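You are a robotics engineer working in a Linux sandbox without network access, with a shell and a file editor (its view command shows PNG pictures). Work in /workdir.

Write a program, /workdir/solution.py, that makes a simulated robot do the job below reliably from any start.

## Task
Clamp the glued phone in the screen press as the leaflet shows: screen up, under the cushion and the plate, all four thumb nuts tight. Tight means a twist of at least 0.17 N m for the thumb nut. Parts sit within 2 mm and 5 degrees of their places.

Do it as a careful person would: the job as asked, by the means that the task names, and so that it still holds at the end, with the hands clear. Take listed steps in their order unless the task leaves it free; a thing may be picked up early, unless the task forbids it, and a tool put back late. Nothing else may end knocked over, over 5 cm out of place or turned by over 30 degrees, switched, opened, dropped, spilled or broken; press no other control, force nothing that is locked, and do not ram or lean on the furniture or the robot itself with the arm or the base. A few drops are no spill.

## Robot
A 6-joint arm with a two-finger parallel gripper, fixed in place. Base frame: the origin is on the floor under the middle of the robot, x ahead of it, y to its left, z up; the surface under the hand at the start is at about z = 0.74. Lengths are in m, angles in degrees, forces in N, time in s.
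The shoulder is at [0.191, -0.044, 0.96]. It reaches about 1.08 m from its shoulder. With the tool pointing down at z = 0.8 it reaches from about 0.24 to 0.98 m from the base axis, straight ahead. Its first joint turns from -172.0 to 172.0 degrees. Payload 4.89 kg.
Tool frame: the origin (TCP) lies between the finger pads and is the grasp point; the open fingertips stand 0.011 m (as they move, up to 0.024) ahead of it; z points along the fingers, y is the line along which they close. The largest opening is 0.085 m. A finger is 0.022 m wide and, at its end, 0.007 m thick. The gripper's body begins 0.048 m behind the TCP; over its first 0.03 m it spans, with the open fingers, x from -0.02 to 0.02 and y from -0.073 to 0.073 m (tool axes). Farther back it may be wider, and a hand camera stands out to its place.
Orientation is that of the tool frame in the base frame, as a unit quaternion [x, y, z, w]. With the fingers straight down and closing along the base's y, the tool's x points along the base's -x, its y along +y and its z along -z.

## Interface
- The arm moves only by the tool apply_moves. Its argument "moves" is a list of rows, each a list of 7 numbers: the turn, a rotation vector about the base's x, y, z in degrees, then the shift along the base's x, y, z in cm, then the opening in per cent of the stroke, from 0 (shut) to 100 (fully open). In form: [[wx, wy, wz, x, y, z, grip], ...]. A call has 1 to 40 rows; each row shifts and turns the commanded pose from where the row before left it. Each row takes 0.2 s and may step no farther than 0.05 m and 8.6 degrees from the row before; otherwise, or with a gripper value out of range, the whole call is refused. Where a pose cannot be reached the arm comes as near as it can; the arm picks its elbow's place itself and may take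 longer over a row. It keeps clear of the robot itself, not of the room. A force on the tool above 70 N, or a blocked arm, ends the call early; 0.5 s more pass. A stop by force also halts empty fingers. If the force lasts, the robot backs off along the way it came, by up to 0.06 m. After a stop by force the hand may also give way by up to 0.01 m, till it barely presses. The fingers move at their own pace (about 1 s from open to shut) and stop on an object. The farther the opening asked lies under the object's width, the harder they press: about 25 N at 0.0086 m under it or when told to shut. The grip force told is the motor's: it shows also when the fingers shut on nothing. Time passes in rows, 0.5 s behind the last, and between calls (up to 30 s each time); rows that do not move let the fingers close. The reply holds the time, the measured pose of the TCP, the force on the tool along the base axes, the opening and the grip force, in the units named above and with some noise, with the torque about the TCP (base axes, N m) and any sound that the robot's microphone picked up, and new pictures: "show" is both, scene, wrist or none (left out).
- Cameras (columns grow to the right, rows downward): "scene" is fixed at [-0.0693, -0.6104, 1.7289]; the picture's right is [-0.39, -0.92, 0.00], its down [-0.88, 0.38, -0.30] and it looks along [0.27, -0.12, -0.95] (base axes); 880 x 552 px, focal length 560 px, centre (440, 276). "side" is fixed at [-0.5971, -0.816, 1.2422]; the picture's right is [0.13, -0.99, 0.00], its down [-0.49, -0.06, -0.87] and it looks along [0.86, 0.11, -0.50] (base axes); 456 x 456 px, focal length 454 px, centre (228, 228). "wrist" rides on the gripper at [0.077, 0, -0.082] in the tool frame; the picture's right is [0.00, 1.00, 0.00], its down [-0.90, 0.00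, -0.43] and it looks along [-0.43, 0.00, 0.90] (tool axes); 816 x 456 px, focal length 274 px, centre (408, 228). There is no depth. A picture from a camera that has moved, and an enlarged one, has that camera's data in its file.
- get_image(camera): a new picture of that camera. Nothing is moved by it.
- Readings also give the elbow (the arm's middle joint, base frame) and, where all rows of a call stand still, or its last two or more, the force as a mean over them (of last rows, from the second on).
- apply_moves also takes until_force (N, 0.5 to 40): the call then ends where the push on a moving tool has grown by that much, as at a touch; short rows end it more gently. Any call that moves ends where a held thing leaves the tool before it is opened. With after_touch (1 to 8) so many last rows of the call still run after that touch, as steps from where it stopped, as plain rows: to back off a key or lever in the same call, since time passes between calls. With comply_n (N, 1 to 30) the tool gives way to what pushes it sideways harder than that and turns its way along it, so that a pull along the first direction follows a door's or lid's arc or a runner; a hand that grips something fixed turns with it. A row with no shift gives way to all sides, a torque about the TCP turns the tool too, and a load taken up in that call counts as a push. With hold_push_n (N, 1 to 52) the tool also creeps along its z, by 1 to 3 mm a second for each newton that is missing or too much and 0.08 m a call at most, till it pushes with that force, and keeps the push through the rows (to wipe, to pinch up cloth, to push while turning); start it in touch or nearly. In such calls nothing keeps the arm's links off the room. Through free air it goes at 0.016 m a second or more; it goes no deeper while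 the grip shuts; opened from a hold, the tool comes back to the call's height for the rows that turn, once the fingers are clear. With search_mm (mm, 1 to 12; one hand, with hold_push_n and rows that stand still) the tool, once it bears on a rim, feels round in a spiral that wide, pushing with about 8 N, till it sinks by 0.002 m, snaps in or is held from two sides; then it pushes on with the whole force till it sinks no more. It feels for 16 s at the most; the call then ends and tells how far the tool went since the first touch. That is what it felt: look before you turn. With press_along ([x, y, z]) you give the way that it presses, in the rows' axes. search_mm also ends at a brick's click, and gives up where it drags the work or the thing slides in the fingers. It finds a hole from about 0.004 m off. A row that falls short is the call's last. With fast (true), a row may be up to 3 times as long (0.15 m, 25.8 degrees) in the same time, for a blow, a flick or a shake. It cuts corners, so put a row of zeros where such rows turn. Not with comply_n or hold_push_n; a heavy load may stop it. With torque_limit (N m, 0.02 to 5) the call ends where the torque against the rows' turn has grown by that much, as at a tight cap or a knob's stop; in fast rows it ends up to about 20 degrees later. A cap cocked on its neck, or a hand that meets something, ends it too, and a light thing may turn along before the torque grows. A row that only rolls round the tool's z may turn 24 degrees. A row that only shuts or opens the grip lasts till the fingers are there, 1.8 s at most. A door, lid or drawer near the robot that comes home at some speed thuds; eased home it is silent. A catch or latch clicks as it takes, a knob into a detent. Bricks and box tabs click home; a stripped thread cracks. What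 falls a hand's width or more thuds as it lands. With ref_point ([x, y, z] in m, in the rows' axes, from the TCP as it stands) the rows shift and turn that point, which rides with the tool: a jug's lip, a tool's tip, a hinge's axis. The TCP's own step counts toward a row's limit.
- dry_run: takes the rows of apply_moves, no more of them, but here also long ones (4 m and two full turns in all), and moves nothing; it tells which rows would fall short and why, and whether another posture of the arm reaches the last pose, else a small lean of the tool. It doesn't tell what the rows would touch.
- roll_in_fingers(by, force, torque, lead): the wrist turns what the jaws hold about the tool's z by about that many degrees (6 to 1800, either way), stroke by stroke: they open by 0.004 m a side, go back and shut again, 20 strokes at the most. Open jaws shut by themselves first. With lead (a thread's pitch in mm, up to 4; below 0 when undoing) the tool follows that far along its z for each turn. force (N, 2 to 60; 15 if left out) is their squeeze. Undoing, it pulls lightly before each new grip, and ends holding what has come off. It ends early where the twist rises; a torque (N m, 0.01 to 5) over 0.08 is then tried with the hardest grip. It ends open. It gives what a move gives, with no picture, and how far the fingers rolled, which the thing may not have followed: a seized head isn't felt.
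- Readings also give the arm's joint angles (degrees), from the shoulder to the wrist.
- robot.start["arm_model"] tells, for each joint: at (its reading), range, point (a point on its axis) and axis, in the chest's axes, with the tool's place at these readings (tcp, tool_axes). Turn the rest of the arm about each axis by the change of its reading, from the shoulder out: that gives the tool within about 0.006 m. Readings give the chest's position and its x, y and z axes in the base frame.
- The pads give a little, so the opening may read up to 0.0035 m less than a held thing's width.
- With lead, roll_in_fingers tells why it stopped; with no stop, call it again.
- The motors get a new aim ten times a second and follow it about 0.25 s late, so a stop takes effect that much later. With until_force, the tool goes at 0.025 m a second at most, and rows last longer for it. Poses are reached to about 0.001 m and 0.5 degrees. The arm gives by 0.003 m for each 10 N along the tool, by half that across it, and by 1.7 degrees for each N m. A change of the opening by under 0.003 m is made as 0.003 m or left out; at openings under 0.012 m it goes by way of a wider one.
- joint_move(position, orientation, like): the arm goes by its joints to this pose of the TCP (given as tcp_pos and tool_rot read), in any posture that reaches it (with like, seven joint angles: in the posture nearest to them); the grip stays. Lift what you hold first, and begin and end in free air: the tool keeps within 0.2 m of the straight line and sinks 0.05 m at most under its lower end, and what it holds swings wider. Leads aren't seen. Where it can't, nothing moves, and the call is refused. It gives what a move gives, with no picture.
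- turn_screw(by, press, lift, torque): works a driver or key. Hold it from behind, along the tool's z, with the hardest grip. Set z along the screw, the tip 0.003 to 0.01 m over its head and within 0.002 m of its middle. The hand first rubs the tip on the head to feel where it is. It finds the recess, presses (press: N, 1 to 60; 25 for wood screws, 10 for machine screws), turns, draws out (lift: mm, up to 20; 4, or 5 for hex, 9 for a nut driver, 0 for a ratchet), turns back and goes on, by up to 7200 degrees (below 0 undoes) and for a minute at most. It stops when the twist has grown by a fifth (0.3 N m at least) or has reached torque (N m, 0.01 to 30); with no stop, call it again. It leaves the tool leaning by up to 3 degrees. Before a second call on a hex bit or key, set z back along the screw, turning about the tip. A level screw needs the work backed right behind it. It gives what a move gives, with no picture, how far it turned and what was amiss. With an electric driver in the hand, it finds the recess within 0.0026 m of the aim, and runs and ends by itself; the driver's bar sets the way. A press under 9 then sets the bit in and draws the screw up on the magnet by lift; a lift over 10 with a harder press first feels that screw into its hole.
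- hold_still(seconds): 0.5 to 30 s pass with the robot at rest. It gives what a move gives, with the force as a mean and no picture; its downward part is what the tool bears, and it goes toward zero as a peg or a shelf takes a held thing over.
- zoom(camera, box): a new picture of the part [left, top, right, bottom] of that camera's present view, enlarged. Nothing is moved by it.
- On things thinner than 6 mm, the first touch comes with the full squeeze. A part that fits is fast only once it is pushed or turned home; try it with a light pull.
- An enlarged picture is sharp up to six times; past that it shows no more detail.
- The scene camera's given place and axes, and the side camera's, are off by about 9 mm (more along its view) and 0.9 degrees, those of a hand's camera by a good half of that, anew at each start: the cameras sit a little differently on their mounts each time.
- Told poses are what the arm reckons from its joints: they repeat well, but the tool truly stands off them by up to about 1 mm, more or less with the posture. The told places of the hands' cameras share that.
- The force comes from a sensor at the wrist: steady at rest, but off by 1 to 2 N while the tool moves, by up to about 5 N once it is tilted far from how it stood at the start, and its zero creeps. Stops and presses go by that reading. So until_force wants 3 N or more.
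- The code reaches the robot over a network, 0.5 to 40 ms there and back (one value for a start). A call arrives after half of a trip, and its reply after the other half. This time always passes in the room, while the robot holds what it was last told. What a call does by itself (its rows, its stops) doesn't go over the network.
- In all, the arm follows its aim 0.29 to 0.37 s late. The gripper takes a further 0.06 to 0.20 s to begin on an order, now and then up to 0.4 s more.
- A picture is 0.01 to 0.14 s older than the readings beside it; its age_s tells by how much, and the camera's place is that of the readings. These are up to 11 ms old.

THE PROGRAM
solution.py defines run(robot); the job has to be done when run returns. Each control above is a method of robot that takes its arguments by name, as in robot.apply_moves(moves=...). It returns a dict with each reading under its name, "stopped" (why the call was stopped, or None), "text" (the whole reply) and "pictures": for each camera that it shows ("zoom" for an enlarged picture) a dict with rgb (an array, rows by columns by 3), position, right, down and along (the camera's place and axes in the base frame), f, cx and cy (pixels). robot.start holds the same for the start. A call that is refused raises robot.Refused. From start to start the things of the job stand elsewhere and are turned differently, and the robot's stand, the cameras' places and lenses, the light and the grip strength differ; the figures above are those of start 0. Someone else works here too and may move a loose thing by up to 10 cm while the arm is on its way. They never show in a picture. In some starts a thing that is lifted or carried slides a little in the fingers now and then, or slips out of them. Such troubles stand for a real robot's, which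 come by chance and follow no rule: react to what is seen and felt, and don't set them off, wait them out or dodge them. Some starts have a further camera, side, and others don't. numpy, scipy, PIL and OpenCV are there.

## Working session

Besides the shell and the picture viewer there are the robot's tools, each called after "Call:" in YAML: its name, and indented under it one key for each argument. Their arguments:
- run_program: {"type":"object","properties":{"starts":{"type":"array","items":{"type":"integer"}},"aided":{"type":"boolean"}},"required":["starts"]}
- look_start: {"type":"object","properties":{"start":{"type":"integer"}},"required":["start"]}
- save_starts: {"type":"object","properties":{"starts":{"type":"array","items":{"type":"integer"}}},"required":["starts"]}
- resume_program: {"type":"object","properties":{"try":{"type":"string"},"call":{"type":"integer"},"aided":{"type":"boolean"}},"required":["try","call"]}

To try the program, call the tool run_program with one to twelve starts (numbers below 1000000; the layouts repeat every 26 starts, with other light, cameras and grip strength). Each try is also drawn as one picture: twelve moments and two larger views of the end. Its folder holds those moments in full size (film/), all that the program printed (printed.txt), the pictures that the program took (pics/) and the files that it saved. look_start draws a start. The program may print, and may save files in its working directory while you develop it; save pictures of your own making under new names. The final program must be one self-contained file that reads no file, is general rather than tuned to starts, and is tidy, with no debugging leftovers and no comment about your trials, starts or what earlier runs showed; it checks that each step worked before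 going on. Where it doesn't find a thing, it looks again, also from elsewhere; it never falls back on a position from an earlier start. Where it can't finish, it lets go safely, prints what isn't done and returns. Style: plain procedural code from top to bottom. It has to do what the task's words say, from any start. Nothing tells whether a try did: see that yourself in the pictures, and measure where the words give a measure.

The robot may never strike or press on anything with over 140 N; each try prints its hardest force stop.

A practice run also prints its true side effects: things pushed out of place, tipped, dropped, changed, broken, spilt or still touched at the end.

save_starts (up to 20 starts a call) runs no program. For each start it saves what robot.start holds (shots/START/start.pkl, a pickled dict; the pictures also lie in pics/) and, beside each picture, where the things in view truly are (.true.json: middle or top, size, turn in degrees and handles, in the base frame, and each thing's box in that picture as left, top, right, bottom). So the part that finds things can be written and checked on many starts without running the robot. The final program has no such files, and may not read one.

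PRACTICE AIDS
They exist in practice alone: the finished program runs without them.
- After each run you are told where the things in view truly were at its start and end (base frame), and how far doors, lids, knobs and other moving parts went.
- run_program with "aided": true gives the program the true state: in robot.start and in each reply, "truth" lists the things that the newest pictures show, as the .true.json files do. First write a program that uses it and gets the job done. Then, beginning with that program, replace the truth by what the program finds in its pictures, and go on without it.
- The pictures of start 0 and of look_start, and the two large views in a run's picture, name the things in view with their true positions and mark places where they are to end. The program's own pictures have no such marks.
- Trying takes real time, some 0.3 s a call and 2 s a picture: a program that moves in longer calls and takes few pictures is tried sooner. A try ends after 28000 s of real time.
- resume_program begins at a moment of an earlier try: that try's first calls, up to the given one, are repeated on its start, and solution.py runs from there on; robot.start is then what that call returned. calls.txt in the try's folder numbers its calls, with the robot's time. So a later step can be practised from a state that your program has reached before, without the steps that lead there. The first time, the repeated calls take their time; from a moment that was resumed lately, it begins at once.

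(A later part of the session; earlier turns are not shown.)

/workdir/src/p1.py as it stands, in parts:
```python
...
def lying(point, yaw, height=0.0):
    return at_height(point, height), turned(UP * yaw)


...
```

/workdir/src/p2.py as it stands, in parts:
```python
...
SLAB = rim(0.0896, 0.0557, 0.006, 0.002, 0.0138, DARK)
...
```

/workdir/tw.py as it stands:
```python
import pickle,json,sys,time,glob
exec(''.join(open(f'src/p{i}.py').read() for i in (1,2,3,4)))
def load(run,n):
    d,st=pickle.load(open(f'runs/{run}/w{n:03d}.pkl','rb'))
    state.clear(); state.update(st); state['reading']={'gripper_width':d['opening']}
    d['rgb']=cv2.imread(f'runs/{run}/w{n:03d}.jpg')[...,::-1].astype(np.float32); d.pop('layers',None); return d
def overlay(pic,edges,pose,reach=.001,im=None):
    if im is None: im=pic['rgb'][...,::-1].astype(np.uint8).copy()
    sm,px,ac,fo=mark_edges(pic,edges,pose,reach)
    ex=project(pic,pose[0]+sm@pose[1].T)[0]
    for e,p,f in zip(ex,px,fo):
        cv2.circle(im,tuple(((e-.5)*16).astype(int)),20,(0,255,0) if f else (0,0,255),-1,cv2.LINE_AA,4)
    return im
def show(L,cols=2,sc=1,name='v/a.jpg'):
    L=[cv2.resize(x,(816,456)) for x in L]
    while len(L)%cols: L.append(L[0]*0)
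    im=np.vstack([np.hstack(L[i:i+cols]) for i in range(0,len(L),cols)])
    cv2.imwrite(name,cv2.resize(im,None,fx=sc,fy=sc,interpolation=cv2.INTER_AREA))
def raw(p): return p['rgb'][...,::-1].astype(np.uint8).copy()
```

```bash
cd /workdir; cut -c1-200 runs/010_start12/log.txt | head -30; echo; cut -c1-220 runs/010_start24/log.txt | head -50
```

```text
    0.0  survey
    0.0    sightings pic base [0.7126, -0.2006, 0.74] 0.5 -> [[0.9989 (0.5516,-0.2536,0.7400 y100.0 t0.0)]]
    0.0    sightings pic phone [0.7126, -0.2006, 0.74] 0.5 -> [[0.9872 (0.8466,-0.3216,0.7400 y170.0 t0.0)] [0.4458 (1.1916,0.1914,0.7400 y135.0 t0.0)]]
    0.0    sightings pic cushion [0.7126, -0.2006, 0.74] 0.5 -> [[0.9088 (0.6966,-0.4386,0.7400 y160.0 t0.0)]]
    0.0    sightings pic plate [0.7126, -0.2006, 0.74] 0.5 -> [[0.9737 (0.8946,-0.1086,0.7400 y60.0 t0.0)] [0.5507 (1.0956,0.0684,0.7400 y10.0 t0.0)] [0.5189 (0.6036,-0.2916,0.7400 y100.0 t0.0)] [0.50
    0.0    sightings pic nut [0.7126, -0.2006, 0.74] 0.5 -> [[0.9792 (1.0101,-0.2061,0.7400 y0.0 t0.0)] [0.9603 (0.7371,-0.2871,0.7400 y0.0 t0.0)] [0.8948 (0.7071,-0.1701,0.7400 y0.0 t0.0)] [0.8243 (1
    0.0    swing_to -35.09
   11.9  calibrate
   11.9    find base
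   14.6      go (0.5516,-0.2536,0.8450 y100.0 t0.0) miss [ 0.7 -0.6  0. ] 0.37 2.7s j7 39 cl 0.175
   14.6      sightings pic1 base [0.5516, -0.2536, 0.74] 0.14 -> [[0.9228 (0.5296,-0.2516,0.7400 y100.0 t0.0)]]
   14.6      fit w1 e250 s1e-05 share 0.89 d [-2.1  1.1  0. ] [ 0.   0.  -1.7] (0.5289,-0.2539,0.7400 y98.3 t0.0)
   14.6    <- (0.5289,-0.2539,0.7400 y98.3 t0.0)
   17.6    go (0.5289,-0.2539,0.8800 y137.0 t0.0) miss [-0.1  0.3  0.2] 0.33 3.0s j7 0 cl 0.153
   17.6    fit w2 e250 s0.02 share 0.96 d [-5.  -1.4  1.8] [-0.  -0.7  0.1] (0.5310,-0.2586,0.7418 y98.3 t0.7)
   21.9    go (0.5244,-0.3075,0.8400 y12.6 t0.0) miss [-0.9 -0.4  0.3] 0.21 4.3s j7 120 cl 0.164
   21.9    fit w3 e250 s0.02 share 0.80 d [ 5.6 -7.5  2. ] [-1.8  0.2 -0. ] (0.5355,-0.2473,0.7420 y98.2 t1.9)
   27.8    go (0.5371,-0.3071,0.8400 y163.6 t0.0) miss [ 0.1 -1.4  1.1] 0.28 4.9s j7 -30 cl 0.170
   27.8    fit w4 e250 s0.02 share 0.96 d [-7.7 -5.1  1.2] [ 0.5 -0.6  0.1] (0.5350,-0.2608,0.7412 y98.3 t0.8)
   31.3    go (0.5289,-0.2539,0.8400 y-103.0 t0.0) miss [-0.6  0.7  0.4] 0.17 3.5s j7 -120 cl 0.165
   31.3    fit w5 e250 s0.02 share 0.20 d [-5.2 -2.7  0.4] [ 5.5 -2.   1.3] (0.5323,-0.2586,0.7404 y99.4 t5.8)
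   31.3    !! calibrate Mishap("the press isn't where it was seen")
   31.3  make_safe
   33.2  calibrate
   33.2    find base
   34.8      go (0.5289,-0.2539,0.8450 y-81.7 t0.0) miss [-0.6  0.6  0.3] 0.16 1.6s j7 -141 cl 0.164
   34.8      sightings pic6 base [0.5289, -0.2539, 0.74] 0.14 -> [[0.9418 (0.5449,-0.2539,0.7400 y100.0 t0.0)]]
   34.8      fit w6 e250 s1e-05 share 0.61 d [-0.7 -0.6  0. ] [-0.  -0.  -1.7] (0.5456,-0.2544,0.7400 y98.3 t0.0)
   34.8      fit w6 e250 s0.02 share 0.82 d [0.  0.4 1.3] [ 0.3 -0.   0. ] (0.5452,-0.2545,0.7413 y98.3 t0.3)
   34.8    <- (0.5456,-0.2544,0.7400 y98.3 t0.0)

    0.0  survey
    0.0    sightings pic base [0.1517, -0.8261, 0.74] 0.5 -> [[0.9968 (0.1317,-0.7711,0.7400 y45.0 t0.0)]]
    0.0    sightings pic phone [0.1517, -0.8261, 0.74] 0.5 -> [[0.9552 (-0.0473,-0.7431,0.7400 y60.0 t0.0)] [0.4265 (0.5857,-0.3801,0.7400 y135.0 t0.0)]]
    0.0    sightings pic cushion [0.1517, -0.8261, 0.74] 0.5 -> [[0.9114 (0.0187,-0.8781,0.7400 y145.0 t0.0)]]
    0.0    sightings pic plate [0.1517, -0.8261, 0.74] 0.5 -> [[0.9903 (0.2467,-0.5421,0.7400 y110.0 t0.0)] [0.5296 (0.4957,-0.4971,0.7400 y10.0 t0.0)] [0.5164 (0.1387,-0.7011,0.7400 y45.0 t0.0)] [0.4967 (-0.0713,-0.7881
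    0.0    sightings pic nut [0.1517, -0.8261, 0.74] 0.5 -> [[0.9822 (0.4732,-0.6456,0.7400 y0.0 t0.0)] [0.9726 (0.3562,-0.6696,0.7400 y0.0 t0.0)] [0.9378 (0.0772,-0.6846,0.7400 y0.0 t0.0)] [0.9359 (0.2242,-0.8496,0.7400
    0.0    swing_to -101.7
   12.9  calibrate
   12.9    find base
   16.1      go (0.1317,-0.7711,0.8450 y45.0 t0.0) miss [0.  0.3 0.3] 0.12 3.2s j7 40 cl 0.087
   16.1      sightings pic1 base [0.1317, -0.7711, 0.74] 0.14 -> [[0.8394 (0.1437,-0.7731,0.7400 y45.0 t0.0)]]
   16.1      fit w1 e250 s1e-05 share 0.43 d [-6.2 -0.1 -0. ] [-0. -0. -0.] (0.1394,-0.7776,0.7400 y45.0 t0.0)
   16.1      fit w1 e250 s0.02 share 0.96 d [ 0.1  0.3 -2.7] [0.5 0.4 0.3] (0.1393,-0.7773,0.7373 y45.3 t0.7)
   16.1      sightings pic base [0.1517, -0.8261, 0.74] 0.5 -> []
   16.1      swing_to -56.66
   21.1        go (0.1317,-0.7708,0.9400 y45.1 t0.0) miss [ 0.2 -0.2 -0.3] 0.12 5.0s j7 40 cl 0.070
   27.0      sightings pic base [0.1517, -0.8261, 0.74] 0.5 -> [[0.9971 (0.1317,-0.7711,0.7400 y45.0 t0.0)]]
   27.0      swing_to -146.7
   33.0      sightings pic base [0.1517, -0.8261, 0.74] 0.5 -> [[0.9977 (0.1317,-0.7711,0.7400 y45.0 t0.0)]]
   39.6      go (0.3517,-0.8261,0.9400 y100.7 t0.0) miss [ 0.2 -0.7  0.8] 0.42 6.6s j7 0 cl 0.087
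   39.6      sightings pic2 base [0.3519, -0.8268, 0.9408] 0.29 -> [[0.9325 (0.1479,-0.7748,0.7400 y45.0 t0.0)]]
   44.0      go (0.2135,-0.6359,0.9400 y91.8 t0.0) miss [-0.1  0.4  0.6] 0.46 4.4s j7 -0 cl 0.056
   44.0      sightings pic3 base [0.2134, -0.6355, 0.9406] 0.29 -> [[0.8282 (0.1434,-0.7675,0.7400 y45.0 t0.0)]]
   47.8      go (0.0529,-0.6309,0.9400 y77.1 t0.0) miss [-0.2 -0.2  0. ] 0.48 3.8s j7 -0 cl 0.014
   47.8      sightings pic4 base [0.0527, -0.6311, 0.94] 0.29 -> [[0.9031 (0.1367,-0.7671,0.7400 y45.0 t0.0)]]
   53.5      go (0.0163,-0.8789,0.9400 y78.4 t0.0) miss [ 0.3  0.1 -0.5] 0.48 5.7s j7 0 cl 0.121
   53.5      sightings pic5 base [0.0166, -0.8788, 0.9395] 0.29 -> [[0.4746 (0.1326,-0.7788,0.7400 y45.0 t0.0)]]
   57.7      go (0.2050,-0.8666,0.9400 y90.7 t0.0) miss [ 0.1 -0.3  0.5] 0.23 4.2s j7 -0 cl 0.162
   57.7      sightings pic6 base [0.2051, -0.8669, 0.9405] 0.29 -> [[0.9242 (0.1431,-0.7749,0.7400 y45.0 t0.0)]]
   57.7      !! find Mishap("the base can't be found")
   57.7    !! calibrate Mishap("the base can't be found")
   57.7  make_safe
   60.7  calibrate
   60.7    find base
   60.7      sightings pic base [0.1517, -0.8261, 0.74] 0.5 -> []
   60.7      swing_to -56.66
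   69.0      sightings pic base [0.1517, -0.8261, 0.74] 0.5 -> [[0.9972 (0.1317,-0.7711,0.7400 y45.0 t0.0)]]
   75.8      go (0.1317,-0.7711,0.8450 y45.0 t0.0) miss [-0.1 -0.3  1.1] 0.18 6.8s j7 40 cl 0.087
   75.8      sightings pic7 base [0.1317, -0.7711, 0.74] 0.14 -> [[0.8384 (0.1417,-0.7731,0.7400 y45.0 t0.0)]]
   75.8      fit w7 e250 s1e-05 share 0.45 d [-5.  -1.3 -0. ] [-0. -0.  0.] (0.1391,-0.7776,0.7400 y45.0 t0.0)
   75.8      fit w7 e250 s0.02 share 0.93 d [ 0.2  0.3 -2.8] [0.7 0.3 0.3] (0.1390,-0.7772,0.7372 y45.3 t0.7)
   75.8      swing_to -146.7
   78.8        go (0.1316,-0.7714,0.9400 y45.1 t0.0) miss [ 0.2  0.6 -0.7] 0.12 3.0s j7 40 cl 0.070
   84.0      sightings pic base [0.1517, -0.8261, 0.74] 0.5 -> [[0.997 (0.1347,-0.7711,0.7400 y45.0 t0.0)]]
   90.1      go (0.3517,-0.8261,0.9400 y100.7 t0.0) miss [ 0.7  0.8 -0.7] 0.24 6.1s j7 -0 cl 0.087
   90.1      sightings pic8 base [0.3524, -0.8253, 0.9393] 0.29 -> [[0.9191 (0.1484,-0.7753,0.7400 y45.0 t0.0)]]
   94.3      go (0.2135,-0.6359,0.9400 y91.8 t0.0) miss [-0.4  0.6  0.4] 0.18 4.2s j7 0 cl 0.056
   94.3      sightings pic9 base [0.2131, -0.6353, 0.9404] 0.29 -> [[0.832 (0.1431,-0.7673,0.7400 y45.0 t0.0)]]
   98.2      go (0.0529,-0.6309,0.9400 y77.1 t0.0) miss [-0.7 -0.2 -0.1] 0.14 3.9s j7 0 cl 0.014
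   98.2      sightings pic10 base [0.0522, -0.6311, 0.9399] 0.29 -> [[0.9053 (0.1362,-0.7671,0.7400 y45.0 t0.0)]]
```

```bash
cd /workdir && for s in 0 1 2 4 8 15; do echo "== $s"; grep -A400 " tighten 0 0.07" runs/010_start$s/log.txt | grep "^ *[0-9.]*  \(tighten\|<-\|!!\)" | awk '{ if ($2=="tighten") printf "%s(%s)",$3,$4; else printf "=%s  ",$3 }'; echo; done; grep -n "roll_in" runs/010_start4/calls.txt | tail -20 | cut -c1-400
```

```text
== 0
0(0.07)=271  1(0.07)=151  2(0.07)=199  3(0.07)=250  0(0.25)=0  1(0.25)=81  2(0.25)=81  3(0.25)=118  0(0.25)=29  1(0.25)=47  2(0.25)=0  3(0.25)=152  0(0.25)=25  1(0.25)=0  2(0.25)=7  3(0.25)=0  0(0.25)=316  1(0.25)=7  2(0.25)=0  3(0.25)=7  0(0.25)=25  1(0.25)=7  2(0.25)=43  3(0.25)=7  0(0.25)=330  1(0.25)=0  2(0.25)=7  3(0.25)=17  
== 1
0(0.07)=248  1(0.07)=119  2(0.07)=171  3(0.07)=222  0(0.25)=18  1(0.25)=151  2(0.25)=204  3(0.25)=171  0(0.25)=278  1(0.25)=18  2(0.25)=269  3(0.25)=61  0(0.25)=78  1(0.25)=45  2(0.25)=19  3(0.25)=5  0(0.25)=100  1(0.25)=8  2(0.25)=61  3(0.25)=8  0(0.25)=211  1(0.25)=pic72  1(0.25)=31  2(0.25)=176  3(0.25)=35  0(0.25)=57  1(0.25)=26  2(0.25)=29  3(0.25)=16  
== 2
0(0.07)=275  1(0.07)=0  2(0.07)=80  3(0.07)=250  0(0.25)=1  1(0.25)=151  2(0.25)=107  3(0.25)=19  0(0.25)=0  1(0.25)=80  2(0.25)=57  3(0.25)=14  0(0.25)=66  1(0.25)=9  2(0.25)=27  3(0.25)=1  0(0.25)=1  1(0.25)=9  2(0.25)=26  3(0.25)=9  0(0.25)=1  1(0.25)=8  2(0.25)=9  3(0.25)=1  
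== 4
0(0.07)=247  1(0.07)=151  2(0.07)=208  3(0.07)=252  0(0.25)=324  1(0.25)=211  2(0.25)=825  3(0.25)=pic50  3(0.25)=349  0(0.25)=98  1(0.25)=57  2(0.25)=179  3(0.25)=8  0(0.25)=330  1(0.25)=16  2(0.25)=0  3(0.25)=8  0(0.25)=743  1(0.25)=170  2(0.25)=29  3(0.25)=337  0(0.25)=203  1(0.25)=0  2(0.25)=309  3(0.25)=7  0(0.25)=7  1(0.25)=19  2(0.25)=8  3(0.25)=0  
== 8
0(0.07)=257  1(0.07)=150  2(0.07)=131  3(0.07)=251  0(0.25)=0  1(0.25)=120  2(0.25)=87  3(0.25)=6  0(0.25)=9  1(0.25)=12  2(0.25)=1  3(0.25)=1  0(0.25)=1  1(0.25)=11  2(0.25)=1  3(0.25)=1  
== 15
0(0.07)=295  1(0.07)=152  2(0.07)=182  3(0.07)=259  0(0.25)=20  1(0.25)=80  2(0.25)=103  3(0.25)=0  0(0.25)=1  1(0.25)=20  2(0.25)=1  3(0.25)=9  0(0.25)=1  1(0.25)=1  2(0.25)=0  3(0.25)=16  0(0.25)=1  1(0.25)=6  2(0.25)=1  3(0.25)=20  0(0.25)=1  1(0.25)=1  2(0.25)=1  3(0.25)=29  0(0.25)=1  1(0.25)=1  2(0.25)=21  3(0.25)=1  
374:374 1369.7 s roll_in_fingers
375:375 1390.9 s roll_in_fingers
381:381 1411.0 s roll_in_fingers
387:387 1430.0 s roll_in_fingers
393:393 1449.2 s roll_in_fingers
399:399 1487.6 s roll_in_fingers
400:400 1520.2 s roll_in_fingers
401:401 1568.1 s roll_in_fingers
407:407 1602.5 s roll_in_fingers
413:413 1624.0 s roll_in_fingers
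419:419 1690.1 s roll_in_fingers
420:420 1702.8 s roll_in_fingers
426:426 1756.7 s roll_in_fingers
432:432 1775.5 s roll_in_fingers
442:442 1847.9 s roll_in_fingers
448:448 1867.0 s roll_in_fingers
454:454 1886.2 s roll_in_fingers
460:460 1906.4 s roll_in_fingers
466:466 1925.7 s roll_in_fingers
472:472 1945.0 s roll_in_fingers
```

```bash
cd /workdir && grep -A8 "is_seated" runs/010_start10/log.txt | grep "fit\|is_seated" | cut -c1-170 | head -20; echo; grep -A8 "is_seated" runs/010_start18/log.txt | grep "fit\|is_seated" | cut -c1-170 | head; echo;  grep -A28 "is_seated" runs/010_start11/log.txt | cut -c1-190 | head -30; grep -h "mount" runs/010_start*/log.txt
```

```text
   84.5    is_seated phone
   86.9        fit w9 e190 s1e-05 share 0.70 d [-5.2 -1.6  0. ] [-0.  -0.   0.2] (0.8122,-0.0110,0.7400 y-3.9 t0.0)
   86.9      fit w9 e124 s0.003 share 0.65 d [1.5 0.6 1.6] [ 0.2 -1.4  0.1] (0.8137,-0.0106,0.7584 y-3.8 t1.4)
  122.5    is_seated cushion
  124.8        fit w13 e190 s1e-05 share 0.73 d [-0.9  0.2 -0. ] [ 0.  -0.   0.1] (0.8113,-0.0108,0.7400 y-3.8 t0.0)
  124.8      fit w13 e126 s0.003 share 0.90 d [ 3.1 -0.1  0.5] [ 0.1 -0.6  0.5] (0.8144,-0.0110,0.7673 y-3.3 t0.6)
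  293.9    is_seated cushion
  296.2        fit w26 e190 s1e-05 share 0.72 d [ 0.1 -0.3 -0. ] [-0. -0.  0.] (0.8112,-0.0112,0.7400 y-3.8 t0.0)
  296.2      fit w26 e126 s0.003 share 0.94 d [4.3 0.2 0.3] [ 0.   0.1 -0.2] (0.8156,-0.0113,0.7671 y-4.0 t0.1)
  360.2    is_seated cushion
  362.5        fit w32 e190 s1e-05 share 0.72 d [-0.4  0.1 -0. ] [ 0. -0.  0.] (0.8111,-0.0108,0.7400 y-3.8 t0.0)
  362.5      fit w32 e126 s0.003 share 0.94 d [ 4.5 -0.5  0.3] [0.1 0.1 0.1] (0.8156,-0.0117,0.7670 y-3.7 t0.1)
  438.5    is_seated cushion
  440.8        fit w39 e190 s1e-05 share 0.71 d [-0.   0.1 -0. ] [ 0. -0.  0.] (0.8110,-0.0109,0.7400 y-3.8 t0.0)
  440.8      fit w39 e126 s0.003 share 1.00 d [ 3.2 -0.3  1.1] [0.  0.8 0.1] (0.8142,-0.0114,0.7679 y-3.7 t0.8)
  497.4    is_seated cushion
  499.7        fit w45 e190 s1e-05 share 0.72 d [-0.9 -0.6  0. ] [-0.  -0.  -0.2] (0.8102,-0.0113,0.7400 y-4.0 t0.0)
  499.7      fit w45 e126 s0.003 share 0.94 d [ 4.4 -0.5  0.4] [0.  0.  0.1] (0.8145,-0.0121,0.7672 y-4.0 t0.0)

   73.7    is_seated phone
   76.0        fit w9 e190 s1e-05 share 0.89 d [-0.6 -0.  -0. ] [-0. -0.  0.] (0.4868,0.4933,0.7405 y71.5 t0.0)
   76.0      fit w9 e124 s0.003 share 0.91 d [0.4 0.1 0.2] [ 0.  -0.2 -0. ] (0.4868,0.4937,0.7575 y71.5 t0.2)
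  163.0    is_seated cushion
  165.2        fit w17 e190 s1e-05 share 0.77 d [3.2 0.8 0. ] [-0.   0.  -0.7] (0.4870,0.4966,0.7405 y70.9 t0.0)
  165.2      fit w17 e126 s0.003 share 0.97 d [-2.  -0.5  0. ] [-0.1  0.   0. ] (0.4868,0.4945,0.7674 y70.9 t0.1)
  198.4    is_seated cushion
  200.7        fit w22 e190 s1e-05 share 0.74 d [0.1 0.1 0. ] [0. 0. 0.] (0.4871,0.4968,0.7405 y70.9 t0.0)
  200.7      fit w22 e126 s0.003 share 0.92 d [-2.9 -0.5  0.1] [0.1 0.1 0. ] (0.4867,0.4940,0.7674 y70.9 t0.1)
  243.2    is_seated cushion

   89.7    is_seated phone
   89.7      look_at_press
   92.2        go (0.7652,0.1330,0.8455 y-155.1 t0.0) miss [ 0.2 -0.5  0.3] 0.37 1.2s j7 -25 cl 0.226
   92.2        fit w13 e190 s1e-05 share 0.75 d [0.1 0.1 0. ] [-0. -0.  0.] (0.7652,0.1331,0.7405 y24.9 t0.0)
   92.2      <- pic13
   92.2      fit w13 e124 s0.003 share 0.67 d [ 2.  -0.1  0. ] [ 0.1 -0.   0.5] (0.7671,0.1339,0.7573 y25.4 t0.1)
   92.2    <- False
   92.2    !! put_in Mishap("the phone doesn't lie right in the press")
   92.2  make_safe
   93.2  look_at_press
   94.4    go (0.7652,0.1331,0.8455 y-155.1 t0.0) miss [0.3 0.2 0.4] 0.36 1.2s j7 -25 cl 0.226
   94.4    fit w14 e250 s1e-05 share 0.80 d [-0.1  0.   0. ] [ 0. -0.  0.] (0.7651,0.1331,0.7405 y24.9 t0.0)
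   94.4  <- pic14
   94.4  put_in phone
   94.4    ready_press
   94.4    find phone
   95.8      go (0.7671,0.1339,0.8455 y-154.6 t0.0) miss [-0.6  0.3 -0.7] 0.34 1.4s j7 -25 cl 0.227
   95.8      sightings pic15 phone [0.7671, 0.1339, 0.7573] 0.14 -> [[0.5557 (0.7111,0.1099,0.7405 y115.0 t0.0)] [0.55 (0.8271,0.1599,0.7405 y115.0 t0.0)]]
   95.8      fit w15 e124 s1e-05 share 0.23 d [-3.3  3.3 -0. ] [ 0. -0. -0.] (0.7095,0.1055,0.7405 y115.0 t0.0)
   95.8      fit w15 e124 s0.02 share 0.36 d [ 0.7  0.6 -2.3] [ 1.6  5.9 -0.2] (0.7087,0.1059,0.7382 y114.8 t6.1)
   95.8      fit w15 e124 s1e-05 share 0.28 d [0.4 2.1 0. ] [-0.  -0.  -0.7] (0.8250,0.1594,0.7405 y114.3 t0.0)
   95.8      fit w15 e124 s0.02 share 0.38 d [-2.4 -4.6 -8.8] [-19.2  11.   -8. ] (0.8302,0.1591,0.7316 y104.6 t22.1)
   95.8      sightings pic phone [0.7758, 0.0817, 0.74] 0.5 -> [[0.4225 (0.8228,0.1677,0.7405 y115.0 t0.0)]]
  102.9      go (0.8228,0.1677,0.8455 y-65.0 t0.0) miss [ 0.  -0.1  0.4] 0.35 7.1s j7 -113 cl 0.253
  102.9      sightings pic16 phone [0.8228, 0.1677, 0.7405] 0.14 -> [[0.536 (0.8188,0.1697,0.7405 y115.0 t0.0)] [0.4962 (0.7128,0.1017,0.7405 y115.0 t0.0)]]
  102.9      fit w16 e124 s1e-05 share 0.44 d [1.5 0.  0. ] [ 0.  0. -0.] (0.8181,0.1710,0.7405 y115.0 t0.0)
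  102.9      fit w16 e124 s0.02 share 0.48 d [-1.7  1.4  8.3] [-0.6  4.4 -0.7] (0.8175,0.1689,0.7488 y114.3 t4.4)
  102.9      fit w16 e124 s1e-05 share 0.44 d [-2.5  1.4  0. ] [-0.  -0.   0.2] (0.7125,0.0988,0.7405 y115.2 t0.0)
  102.9      fit w16 e124 s0.02 share 0.45 d [-0.9 -2.7  2.7] [1.4 1.6 1.3] (0.7154,0.0992,0.7432 y116.6 t2.1)
   35.4    mount [  2.53  -1.05   0.8  -14.08   0.43   2.12] bench 0.74 (0.2357,-0.7701,0.7400 y126.6 t0.0)
   45.6    mount [  2.53  -1.18   1.08 -14.07   0.42   2.15] bench 0.73969 (0.2357,-0.7701,0.7397 y126.6 t0.0)
   48.1    mount [-0.71  2.56  9.96 -4.6  -0.66  4.3 ] bench 0.74 (0.1094,-0.6906,0.7400 y64.8 t0.0)
   58.0    mount [-0.71  3.62  7.63 -4.8  -0.64  4.23] bench 0.74257 (0.1094,-0.6906,0.7426 y64.8 t0.0)
   33.5    mount [  2.72  -5.86  -8.63  -4.2    1.92 -13.16] bench 0.74 (0.8174,-0.0098,0.7400 y-4.1 t0.0)
   42.8    mount [  2.72  -5.87  -8.62  -4.2    1.93 -13.17] bench 0.73998 (0.8174,-0.0098,0.7400 y-4.1 t0.0)
   33.7    mount [  4.69  -4.25   0.02 -16.66 -12.89  -0.  ] bench 0.74 (0.7674,0.1343,0.7400 y24.9 t0.0)
   43.2    mount [  4.7   -4.04  -0.42 -16.65 -12.92   0.04] bench 0.74049 (0.7674,0.1343,0.7405 y24.9 t0.0)
   31.4    mount [-0.27  0.3  11.49  0.95 -0.75 11.28] bench 0.74 (0.4675,0.3898,0.7400 y2.6 t0.0)
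   40.6    mount [-0.27  0.38 11.33  0.95 -0.76 11.3 ] bench 0.74018 (0.4675,0.3898,0.7402 y2.6 t0.0)
   34.7    mount [ -1.25  -1.87  -5.62  -3.58 -10.53   5.12] bench 0.74 (0.4869,0.4938,0.7400 y71.5 t0.0)
   43.6    mount [ -1.25  -1.65  -6.09  -3.59 -10.54   5.09] bench 0.74052 (0.4869,0.4938,0.7405 y71.5 t0.0)
   33.2    mount [ -1.13  -1.48   4.82 -11.92   2.18   4.97] bench 0.74 (0.6075,-0.4009,0.7400 y-1.6 t0.0)
   42.4    mount [ -1.13  -1.36   4.57 -11.93   2.17   4.98] bench 0.74028 (0.6075,-0.4009,0.7403 y-1.6 t0.0)
   36.4    mount [-4.35  2.28  4.66  0.76 -0.01 -0.15] bench 0.74 (0.5735,-0.7436,0.7400 y52.0 t0.0)
   46.1    mount [-4.35  2.22  4.79  0.76 -0.01 -0.14] bench 0.73986 (0.5735,-0.7436,0.7399 y52.0 t0.0)
   33.6    mount [ 2.56 -4.71  5.66 -2.   -0.99 -4.11] bench 0.74 (0.6827,0.0574,0.7400 y37.6 t0.0)
   43.4    mount [ 2.56 -4.45  5.1  -2.02 -0.98 -4.14] bench 0.74062 (0.6827,0.0574,0.7406 y37.6 t0.0)
  104.1    mount [ 1.73 -1.61  2.07 -1.75  3.97  4.67] bench 0.74 (0.3454,-0.7382,0.7400 y121.3 t0.0)
  113.6    mount [ 1.73 -1.29  1.41 -1.76  3.95  4.68] bench 0.74074 (0.3454,-0.7382,0.7407 y121.3 t0.0)
```

```bash
cd /workdir && grep -B22 -A22 "didn't take" runs/010_start21/log.txt | cut -c1-190 | head -60; echo; grep -B25 -A12 "didn't meet" runs/010_start0/log.txt | cut -c1-200 | head -60
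```

```text
  443.0      go (0.8332,-0.1434,0.8449 y90.0 t0.0) miss [-0.5  0.1  0. ] 0.3 3.6s j7 70 cl 0.168
  443.0      sightings pic38 nut [0.8332, -0.1434, 0.74] 0.14 -> [[1 (0.8347,-0.1519,0.7399 y0.0 t0.0)] [0.9814 (0.6967,-0.1699,0.7399 y0.0 t0.0)]]
  443.0      fit w38 e72 s1e-05 share 1.00 d [-0.3 -0.4  0. ] [0.  0.  0.1] (0.8344,-0.1523,0.7399 y0.1 t0.0)
  443.0    <- (0.8344,-0.1523,0.7399 y0.1 t0.0)
  443.0    pick nut (0.8344,-0.1523,0.7399 y0.0 t0.0) [[0 0 0] [15 0 0] [30 0 0] [45 0 0] [60 0 0] [75 0 0]]
  444.4      go (0.8344,-0.1523,0.8449 y90.0 t0.0) miss [ 0.6 -0.7 -0.4] 0.16 1.4s j7 69 cl 0.160
  445.9      go (0.8344,-0.1523,0.7910 y90.0 t0.0) miss [-0.1  0.1 -0.1] 0.32 1.5s j7 69 cl 0.145
  445.9      fit w39 e72 s1e-05 share 0.94 d [-0.   0.7  0. ] [ 0.   0.  -2.4] (0.8344,-0.1516,0.7399 y-2.4 t0.0)
  449.0      send 12 {'until_force': 4.0} (0.8346,-0.1505,0.7670 y90.0 t0.4) F [0.1, -0.2, -0.8] w 0.0391 
  452.3    start_nut 2
  458.4      go (0.6666,-0.5380,0.8449 y-72.8 t0.0) miss [-0.1 -0.4 -0.9] 0.29 6.1s j7 -158 cl 0.223
  458.4      fit w40 e72 s0.002 share 1.00 d [-1.2  0.4 -0.8] [-0.2  0.9  0. ] (0.6663,-0.5368,0.8163 y-72.8 t1.1)
  458.4      held (-0.0021,-0.0004,0.0281 y-0.0 t0.9) w 0.0248
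  458.4      fit w41 e20 s1e-05 share 0.95 d [-0.8 -0.3  0. ] [0.  0.  3.8] (0.6865,-0.6051,0.7399 y3.8 t0.0)
  458.4      lower_onto (0.6865,-0.6051,0.7894 y-72.8 t0.0) 0.053
  460.2        go (0.6866,-0.6069,0.8449 y-72.8 t0.9) miss [-0.4  0.8  0.3] 0.28 1.8s j7 -160 cl 0.204
  462.3        send 7 {'until_force': 4.0} (0.6872,-0.6071,0.8244 y-72.8 t1.1) F [0.2, 0.0, -0.9] w 0.0248 
  464.6        send 11 {'until_force': 4.0} (0.6871,-0.6072,0.8204 y-72.8 t1.1) F [-0.1, -0.4, 0.1] w 0.0248 stopped in row 9: the force on the tool changed by as much as was aske
  472.1        send 4 {'hold_push_n': 8, 'search_mm': 4} (0.6867,-0.6056,0.8167 y-72.8 t0.5) F [0.5, 0.3, 0.5] w 0.0248 stopped in row 4: it sank and bears again, or is held from two sides; 
  472.1      <- True
  480.8      send 40 {'hold_push_n': 4} (0.6875,-0.6053,0.8158 y-32.6 t0.4) F [-0.4, 0.5, 3.0] w 0.0248 
  483.3      send 9 {'until_force': 3.0} (0.6875,-0.6053,0.8158 y-32.7 t0.4) F [0.4, -0.4, -3.3] w 0.0248 
  483.3      !! start_nut Mishap("the nut's thread didn't take")
  483.3    !! put_nut_on Mishap("the nut's thread didn't take")
  483.3  make_safe
  483.3    put_down
  486.6      go (0.7472,-0.5013,0.8449 y-32.7 t0.9) miss [ 0.5 -1.4  0.8] 0.11 2.1s j7 167 cl 0.162
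  488.0      send 18 {'until_force': 4.0} (0.7495,-0.5016,0.8417 y-32.6 t1.4) F [1.1, 0.0, -15.0] w 0.0244 stopped in row 4: the force on the tool changed by as much as was aske
  490.3  look_at_press
  493.4    go (0.6038,-0.6192,0.8449 y41.1 t0.0) miss [-0.6 -0.5  0. ] 0.41 3.1s j7 80 cl 0.251
  493.4    fit w42 e208 s1e-05 share 0.05 d [-1.4 -9.3  0. ] [ 0.  -0.  10.3] (0.6089,-0.6271,0.7399 y51.4 t0.0)
  493.4    find base
  494.8      go (0.6038,-0.6192,0.8449 y41.1 t0.0) miss [-0.1  0.3  0.1] 0.44 1.4s j7 81 cl 0.251
  494.8      sightings pic43 base [0.6038, -0.6192, 0.7399] 0.14 -> []
  494.8      sightings pic base [0.6767, -0.5339, 0.74] 0.5 -> [[0.4947 (1.0707,-0.9229,0.7399 y90.0 t0.0)]]
  494.8      !! find Mishap('the base is out of reach')
  494.8    !! look_at_press Mishap('the base is out of reach')
  494.8  make_safe
  498.1  look_at_press
  499.4    go (0.6038,-0.6192,0.8449 y41.1 t0.0) miss [0.7 0.  0.2] 0.27 1.3s j7 81 cl 0.251
  499.4    fit w44 e208 s1e-05 share 0.05 d [-1.3 -8.9  0. ] [ 0.  -0.   8.8] (0.6086,-0.6267,0.7399 y49.9 t0.0)
  499.4    find base
  499.4      sightings pic base [0.6767, -0.5339, 0.74] 0.5 -> [[0.494 (1.0707,-0.9229,0.7399 y90.0 t0.0)]]
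  499.4      !! find Mishap('the base is out of reach')
  499.4    !! look_at_press Mishap('the base is out of reach')
  499.4  make_safe

   25.0    go (0.1911,-0.8050,0.8400 y-30.2 t0.0) miss [0.9 0.2 0. ] 0.13 4.5s j7 120 cl 0.126
   25.0    fit w3 e250 s0.02 share 0.91 d [-7.1 -5.9  0.8] [-0.1  0.6 -0.1] (0.2407,-0.7718,0.7408 y126.7 t0.7)
   30.9    go (0.2005,-0.8136,0.8400 y120.5 t0.0) miss [-1.  -0.7 -0.4] 0.26 4.9s j7 -30 cl 0.134
   30.9    fit w4 e250 s0.02 share 0.67 d [-0.4  0.8  2.5] [ 0.6 -2.3  0.9] (0.2314,-0.7705,0.7425 y127.7 t2.4)
   35.4    go (0.2317,-0.7697,0.8400 y-147.2 t0.0) miss [ 0.1 -0.8 -0.2] 0.26 3.5s j7 -120 cl 0.124
   35.4    fit w5 e250 s0.02 share 0.96 d [-5.3 -1.  -0.2] [ 1.3 -0.1 -0.1] (0.2357,-0.7733,0.7398 y126.8 t1.3)
   35.4    mount [  2.53  -1.05   0.8  -14.08   0.43   2.12] bench 0.74 (0.2357,-0.7701,0.7400 y126.6 t0.0)
   36.9    go (0.2357,-0.7701,0.8450 y-146.7 t0.0) miss [0.3 0.3 0.2] 0.17 1.5s j7 -120 cl 0.124
   38.2    go (0.2357,-0.7701,0.8209 y-146.7 t0.0) miss [-0.1  0.4 -0.6] 0.28 1.3s j7 -120 cl 0.130
   41.1    send 11 {'until_force': 4.0} (0.2355,-0.7700,0.7890 y-146.5 t0.0) F [-0.8, -0.5, 0.4] w 0.0 
   44.5    send 17 {'until_force': 4.0} (0.2355,-0.7704,0.7805 y-146.5 t0.0) F [0.0, -0.5, 0.7] w 0.0 stopped in row 14: the force on the tool changed by as much as was ask
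   45.6    mount [  2.53  -1.18   1.08 -14.07   0.42   2.15] bench 0.73969 (0.2357,-0.7701,0.7397 y126.6 t0.0)
   45.6  put_in phone
   45.6    ready_press
   45.6    find phone
   49.9      go (0.0352,-0.6010,0.9047 y150.0 t0.0) miss [0.7 0.2 0.8] 0.15 2.8s j7 -75 cl 0.013
   49.9      sightings pic6 phone [-0.0987, -0.7213, 0.74] 0.14 -> [[0.9195 (-0.1127,-0.7253,0.7397 y150.0 t0.0)]]
   49.9      fit w6 e124 s1e-05 share 1.00 d [0.3 0.5 0. ] [ 0.   0.  -0.1] (-0.1132,-0.7256,0.7397 y149.9 t0.0)
   49.9    <- (-0.1132,-0.7256,0.7397 y149.9 t0.0)
   49.9    drag_nearer phone (-0.1132,-0.7256,0.7397 y149.9 t0.0)
   49.9      best_slide phone (-0.1132,-0.7256,0.7397 y149.9 t0.0) <lambda> -> [0.0331, -0.0114, 0.0]
   56.4      go (-0.1159,-0.7256,0.8447 y180.0 t10.0) miss [-0.9 -0.4 -0.1] 0.26 6.5s j7 -111 cl 0.014
   56.4      fit w7 e124 s1e-05 share 0.91 d [-2.9  1.9  0. ] [-0.   0.   0.2] (-0.1116,-0.7287,0.7397 y150.1 t0.0)
   60.0      go (-0.1144,-0.7287,0.7866 y180.0 t10.0) miss [ 0.2 -0.2 -0.1] 0.33 1.5s j7 -111 cl 0.035
   64.3      send 18 {'until_force': 4.0} (-0.1145,-0.7294,0.7682 y-179.6 t10.2) F [0.4, -0.6, 0.3] w 0.0 
   64.3      !! drag_nearer Mishap("the fingers didn't meet the phone")
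   64.3    !! put_in Mishap("the fingers didn't meet the phone")
   64.3  make_safe
   66.7  look_at_press
   69.5    go (0.2357,-0.7701,0.8447 y126.6 t0.0) miss [ 0.2 -0.5  0.3] 0.36 2.8s j7 -33 cl 0.124
   69.5    fit w8 e250 s1e-05 share 0.90 d [0.6 0.1 0. ] [-0.   0.   0.1] (0.2352,-0.7698,0.7397 y126.7 t0.0)
   69.5  <- pic8
   69.5  put_in phone
   69.5    ready_press
   69.5    find phone
   72.2      go (0.0377,-0.5943,0.9114 y119.9 t0.0) miss [-0.4  0.8  0.2] 0.16 2.7s j7 -45 cl 0.017
   72.2      sightings pic9 phone [-0.1132, -0.7256, 0.7397] 0.14 -> [[0.8969 (-0.0572,-0.7096,0.7397 y150.0 t0.0)]]
   72.2      fit w9 e124 s1e-05 share 0.97 d [ 0.6 -0.9  0. ] [ 0.  -0.   1.6] (-0.0572,-0.7085,0.7397 y151.6 t0.0)
   72.2    <- (-0.0572,-0.7085,0.7397 y151.6 t0.0)
```

```bash
cd /workdir && python3 - <<'EOF'
exec(open('/workdir/tw.py').read())
L=[]
for R,n,c,y in (('010_start10',9,(.8174,-.0098),-4.1),('010_start10',13,(.815,-.0115),-4.1),('010_start18',17,(.4868,.4942),71.2),('010_start11',13,(.7674,.1343),24.9),('010_start0',4,(.2357,-.7701),126.6),('010_start12',6,(.5456,-.2544),98.3)):
    p=load(R,n); L.append(overlay(p,SLAB,lying(c,y)))
show(L,2,1)
EOF
sed -n 28,52p runs/010_start10/log.txt | cut -c1-170
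```

```text
   42.8    mount [  2.72  -5.87  -8.62  -4.2    1.93 -13.17] bench 0.73998 (0.8174,-0.0098,0.7400 y-4.1 t0.0)
   42.8  put_in phone
   42.8    ready_press
   42.8    find phone
   46.5      go (0.5380,-0.0302,0.8450 y-40.0 t0.0) miss [-0.3  0.2 -0.1] 0.17 2.4s j7 -160 cl 0.179
   46.5      sightings pic6 phone [0.538, -0.0302, 0.74] 0.14 -> [[0.9843 (0.5400,-0.0562,0.7400 y140.0 t0.0)]]
   46.5      fit w6 e124 s1e-05 share 0.97 d [ 0.8  0.4 -0. ] [-0.   0.   2.3] (0.5392,-0.0560,0.7400 y142.3 t0.0)
   46.5    <- (0.5392,-0.0560,0.7400 y142.3 t0.0)
   46.5    pick phone (0.5392,-0.0560,0.7400 y142.3 t0.0) [[0 0 0] [0 0 0.012] [0 0 -0.012] [180 0 0] [180 0 0.012] [180 0 -0.012]]
   48.4      go (0.5392,-0.0560,0.8450 y-37.7 t0.0) miss [-0.1 -0.3  0. ] 0.46 1.9s j7 -165 cl 0.177
   49.8      go (0.5392,-0.0560,0.7815 y-37.7 t0.0) miss [ 0.1 -0.  -0.1] 0.14 1.4s j7 -165 cl 0.215
   49.8      fit w7 e124 s1e-05 share 0.98 d [-0.  0. -0.] [ 0.   0.  -0.1] (0.5392,-0.0560,0.7400 y142.2 t0.0)
   52.7      send 11 {'until_force': 4.0} (0.5394,-0.0561,0.7609 y-37.8 t0.1) F [-0.3, 0.4, 0.5] w 0.0728 
   56.4    place phone
   61.4      go (0.8088,-0.1295,0.8450 y175.9 t0.0) miss [ 0.1 -0.8  0.1] 0.41 5.0s j7 -16 cl 0.169
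   61.4      fit w8 e124 s0.002 share 0.91 d [-0.7  0.5 -0.2] [ 0.1  0.2 -0. ] (0.8098,-0.1307,0.8236 y176.3 t0.1)
   61.4      held (-0.0009,-0.0005,0.0212 y0.0 t0.2) w 0.0592
   61.4      fit w8 e250 s1e-05 share 0.48 d [-1.  -0.1 -0. ] [-0.  -0.   0.1] (0.8164,-0.0098,0.7400 y-4.0 t0.0)
   61.4      lower_onto (0.8174,-0.0098,0.7568 y175.9 t0.0) 0.033
   63.5        go (0.8167,-0.0093,0.8450 y176.0 t0.2) miss [ 0.3  0.4 -0.5] 0.21 2.1s j7 -7 cl 0.271
   67.4        send 16 {'until_force': 4.0} (0.8174,-0.0090,0.7985 y175.8 t0.2) F [0.1, 0.3, -0.8] w 0.0592 
   70.5        send 25 {'until_force': 4.0} (0.8172,-0.0089,0.7882 y175.8 t0.2) F [0.2, -0.4, -1.5] w 0.0592 stopped in row 13: the force on the tool changed by as much a
   83.2        send 4 {'hold_push_n': 8, 'search_mm': 4} (0.8147,-0.0113,0.7758 y177.5 t0.1) F [-0.6, -0.8, 0.3] w 0.0596 stopped in row 4: it sank and bears again, or is
   83.2      <- True
   84.5    is_seated phone
```

View /workdir/v/a.jpg

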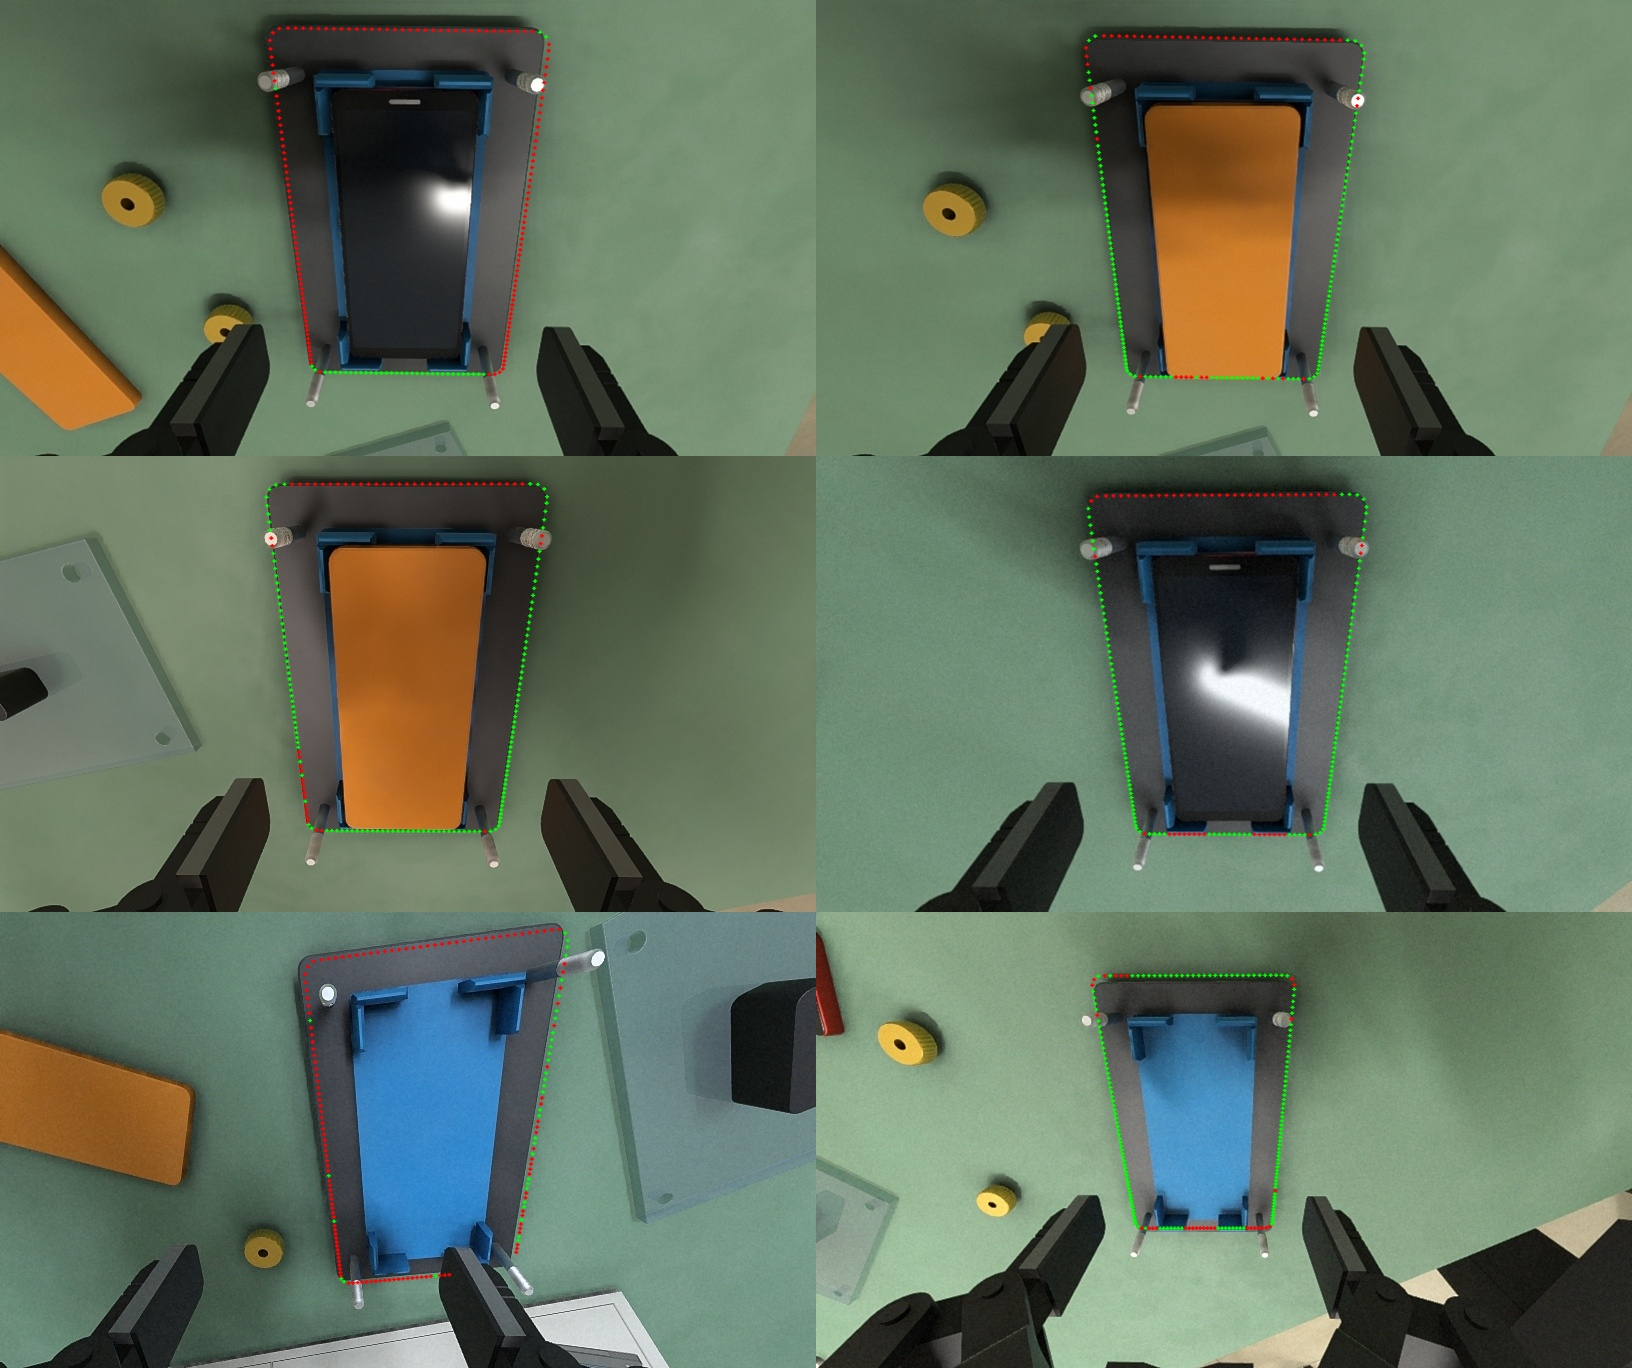

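```bash
cd /workdir && ls runs/010_start10/pics | head -20; ls runs/010_start10/pics | wc -l; du -sh runs; df -h . | tail -1; for s in 0 1 2 4 8 10 11 15 18 21; do echo "== $s"; grep -A7 "lower_onto" runs/010_start$s/log.txt | awk '/lower_onto/{printf "\n%s seat %s:", $1,$3} /search_mm/{printf " SEARCH"} /<- /{printf " %s",$3}' | sed 's/([0-9.,-]*,\(0\.7[0-9]*\)/\1/' | tr '\n' ';'; echo; done
```

```text
000_scene.json
000_scene.png
000_side.json
000_side.png
000_wrist.json
000_wrist.png
001_scene.json
001_scene.png
007_wrist.json
007_wrist.png
009_zoom.json
009_zoom.png
012_zoom.json
012_zoom.png
016_zoom.json
016_zoom.png
019_zoom.json
019_zoom.png
029_wrist.json
029_wrist.png
98
654M	runs
/dev/vda        252G  2.2G   79G   3% /
== 0
;104.2 seat 0.7565: True;152.2 seat 0.7665: True;179.8 seat 0.7755: True;248.6 seat 0.7892: SEARCH True;356.4 seat 0.7892: SEARCH True;485.1 seat 0.7892: SEARCH True;597.6 seat 0.7892: SEARCH True
== 1
;77.0 seat 0.7594: SEARCH True;131.3 seat 0.7694: True;161.0 seat 0.7784: True;192.3 seat 0.7921: True;293.3 seat 0.7921: True;392.6 seat 0.7921: True;491.5 seat 0.7921: True
== 2
;70.8 seat 0.7571: True;100.9 seat 0.7671: True;129.4 seat 0.7761: True;160.0 seat 0.7898: True;260.4 seat 0.7898: True;363.4 seat 0.7898: True;465.3 seat 0.7898: SEARCH True
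== 4
;60.5 seat 0.7574: SEARCH True;117.2 seat 0.7674: True;144.6 seat 0.7764: True;177.2 seat 0.7901: SEARCH True;280.9 seat 0.7901: SEARCH True;389.8 seat 0.7901: SEARCH True;509.5 seat 0.7901: SEARCH True
== 8
;131.1 seat 0.7575: True;176.7 seat 0.7675: True;283.6 seat 0.7765: True;334.9 seat 0.7902: True;433.3 seat 0.7902: SEARCH True;535.6 seat 0.7902: SEARCH True;657.2 seat 0.7902: SEARCH True
== 10
;61.4 seat 0.7568: SEARCH True;101.0 seat 0.7668: SEARCH True;139.3 seat 0.7668: SEARCH False;161.2 seat 0.7668: SEARCH False;180.9 seat 0.7668: SEARCH False;228.1 seat 0.7668: SEARCH False;250.8 seat 0.7668: SEARCH False;272.7 seat 0.7668: SEARCH True;310.8 seat 0.7668: SEARCH False;340.0 seat 0.7668: SEARCH True;377.0 seat 0.7668: SEARCH False;399.3 seat 0.7668: SEARCH False;420.8 seat 0.7668: SEARCH True;455.1 seat 0.7668: SEARCH False;476.0 seat 0.7668: SEARCH True
== 11
;76.8 seat 0.7573: SEARCH True
== 15
;56.2 seat 0.7570: True;87.0 seat 0.7670: SEARCH True;176.0 seat 0.7760: True;208.0 seat 0.7897: True;333.2 seat 0.7897: True;431.8 seat 0.7897: SEARCH True;537.2 seat 0.7897: True
== 18
;61.4 seat 0.7573: True;135.4 seat 0.7673: SEARCH True;179.4 seat 0.7673: SEARCH True;215.1 seat 0.7673: SEARCH True;259.8 seat 0.7673: SEARCH True;303.7 seat 0.7673: SEARCH True;347.4 seat 0.7673: SEARCH True
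== 21
;102.9 seat 0.7567: SEARCH True;134.5 seat 0.7667: True;164.1 seat 0.7757: True;195.5 seat 0.7894: SEARCH True;300.5 seat 0.7894: SEARCH False;326.8 seat 0.7894: SEARCH False;353.2 seat 0.7894: SEARCH True;458.4 seat 0.7894: SEARCH True
```

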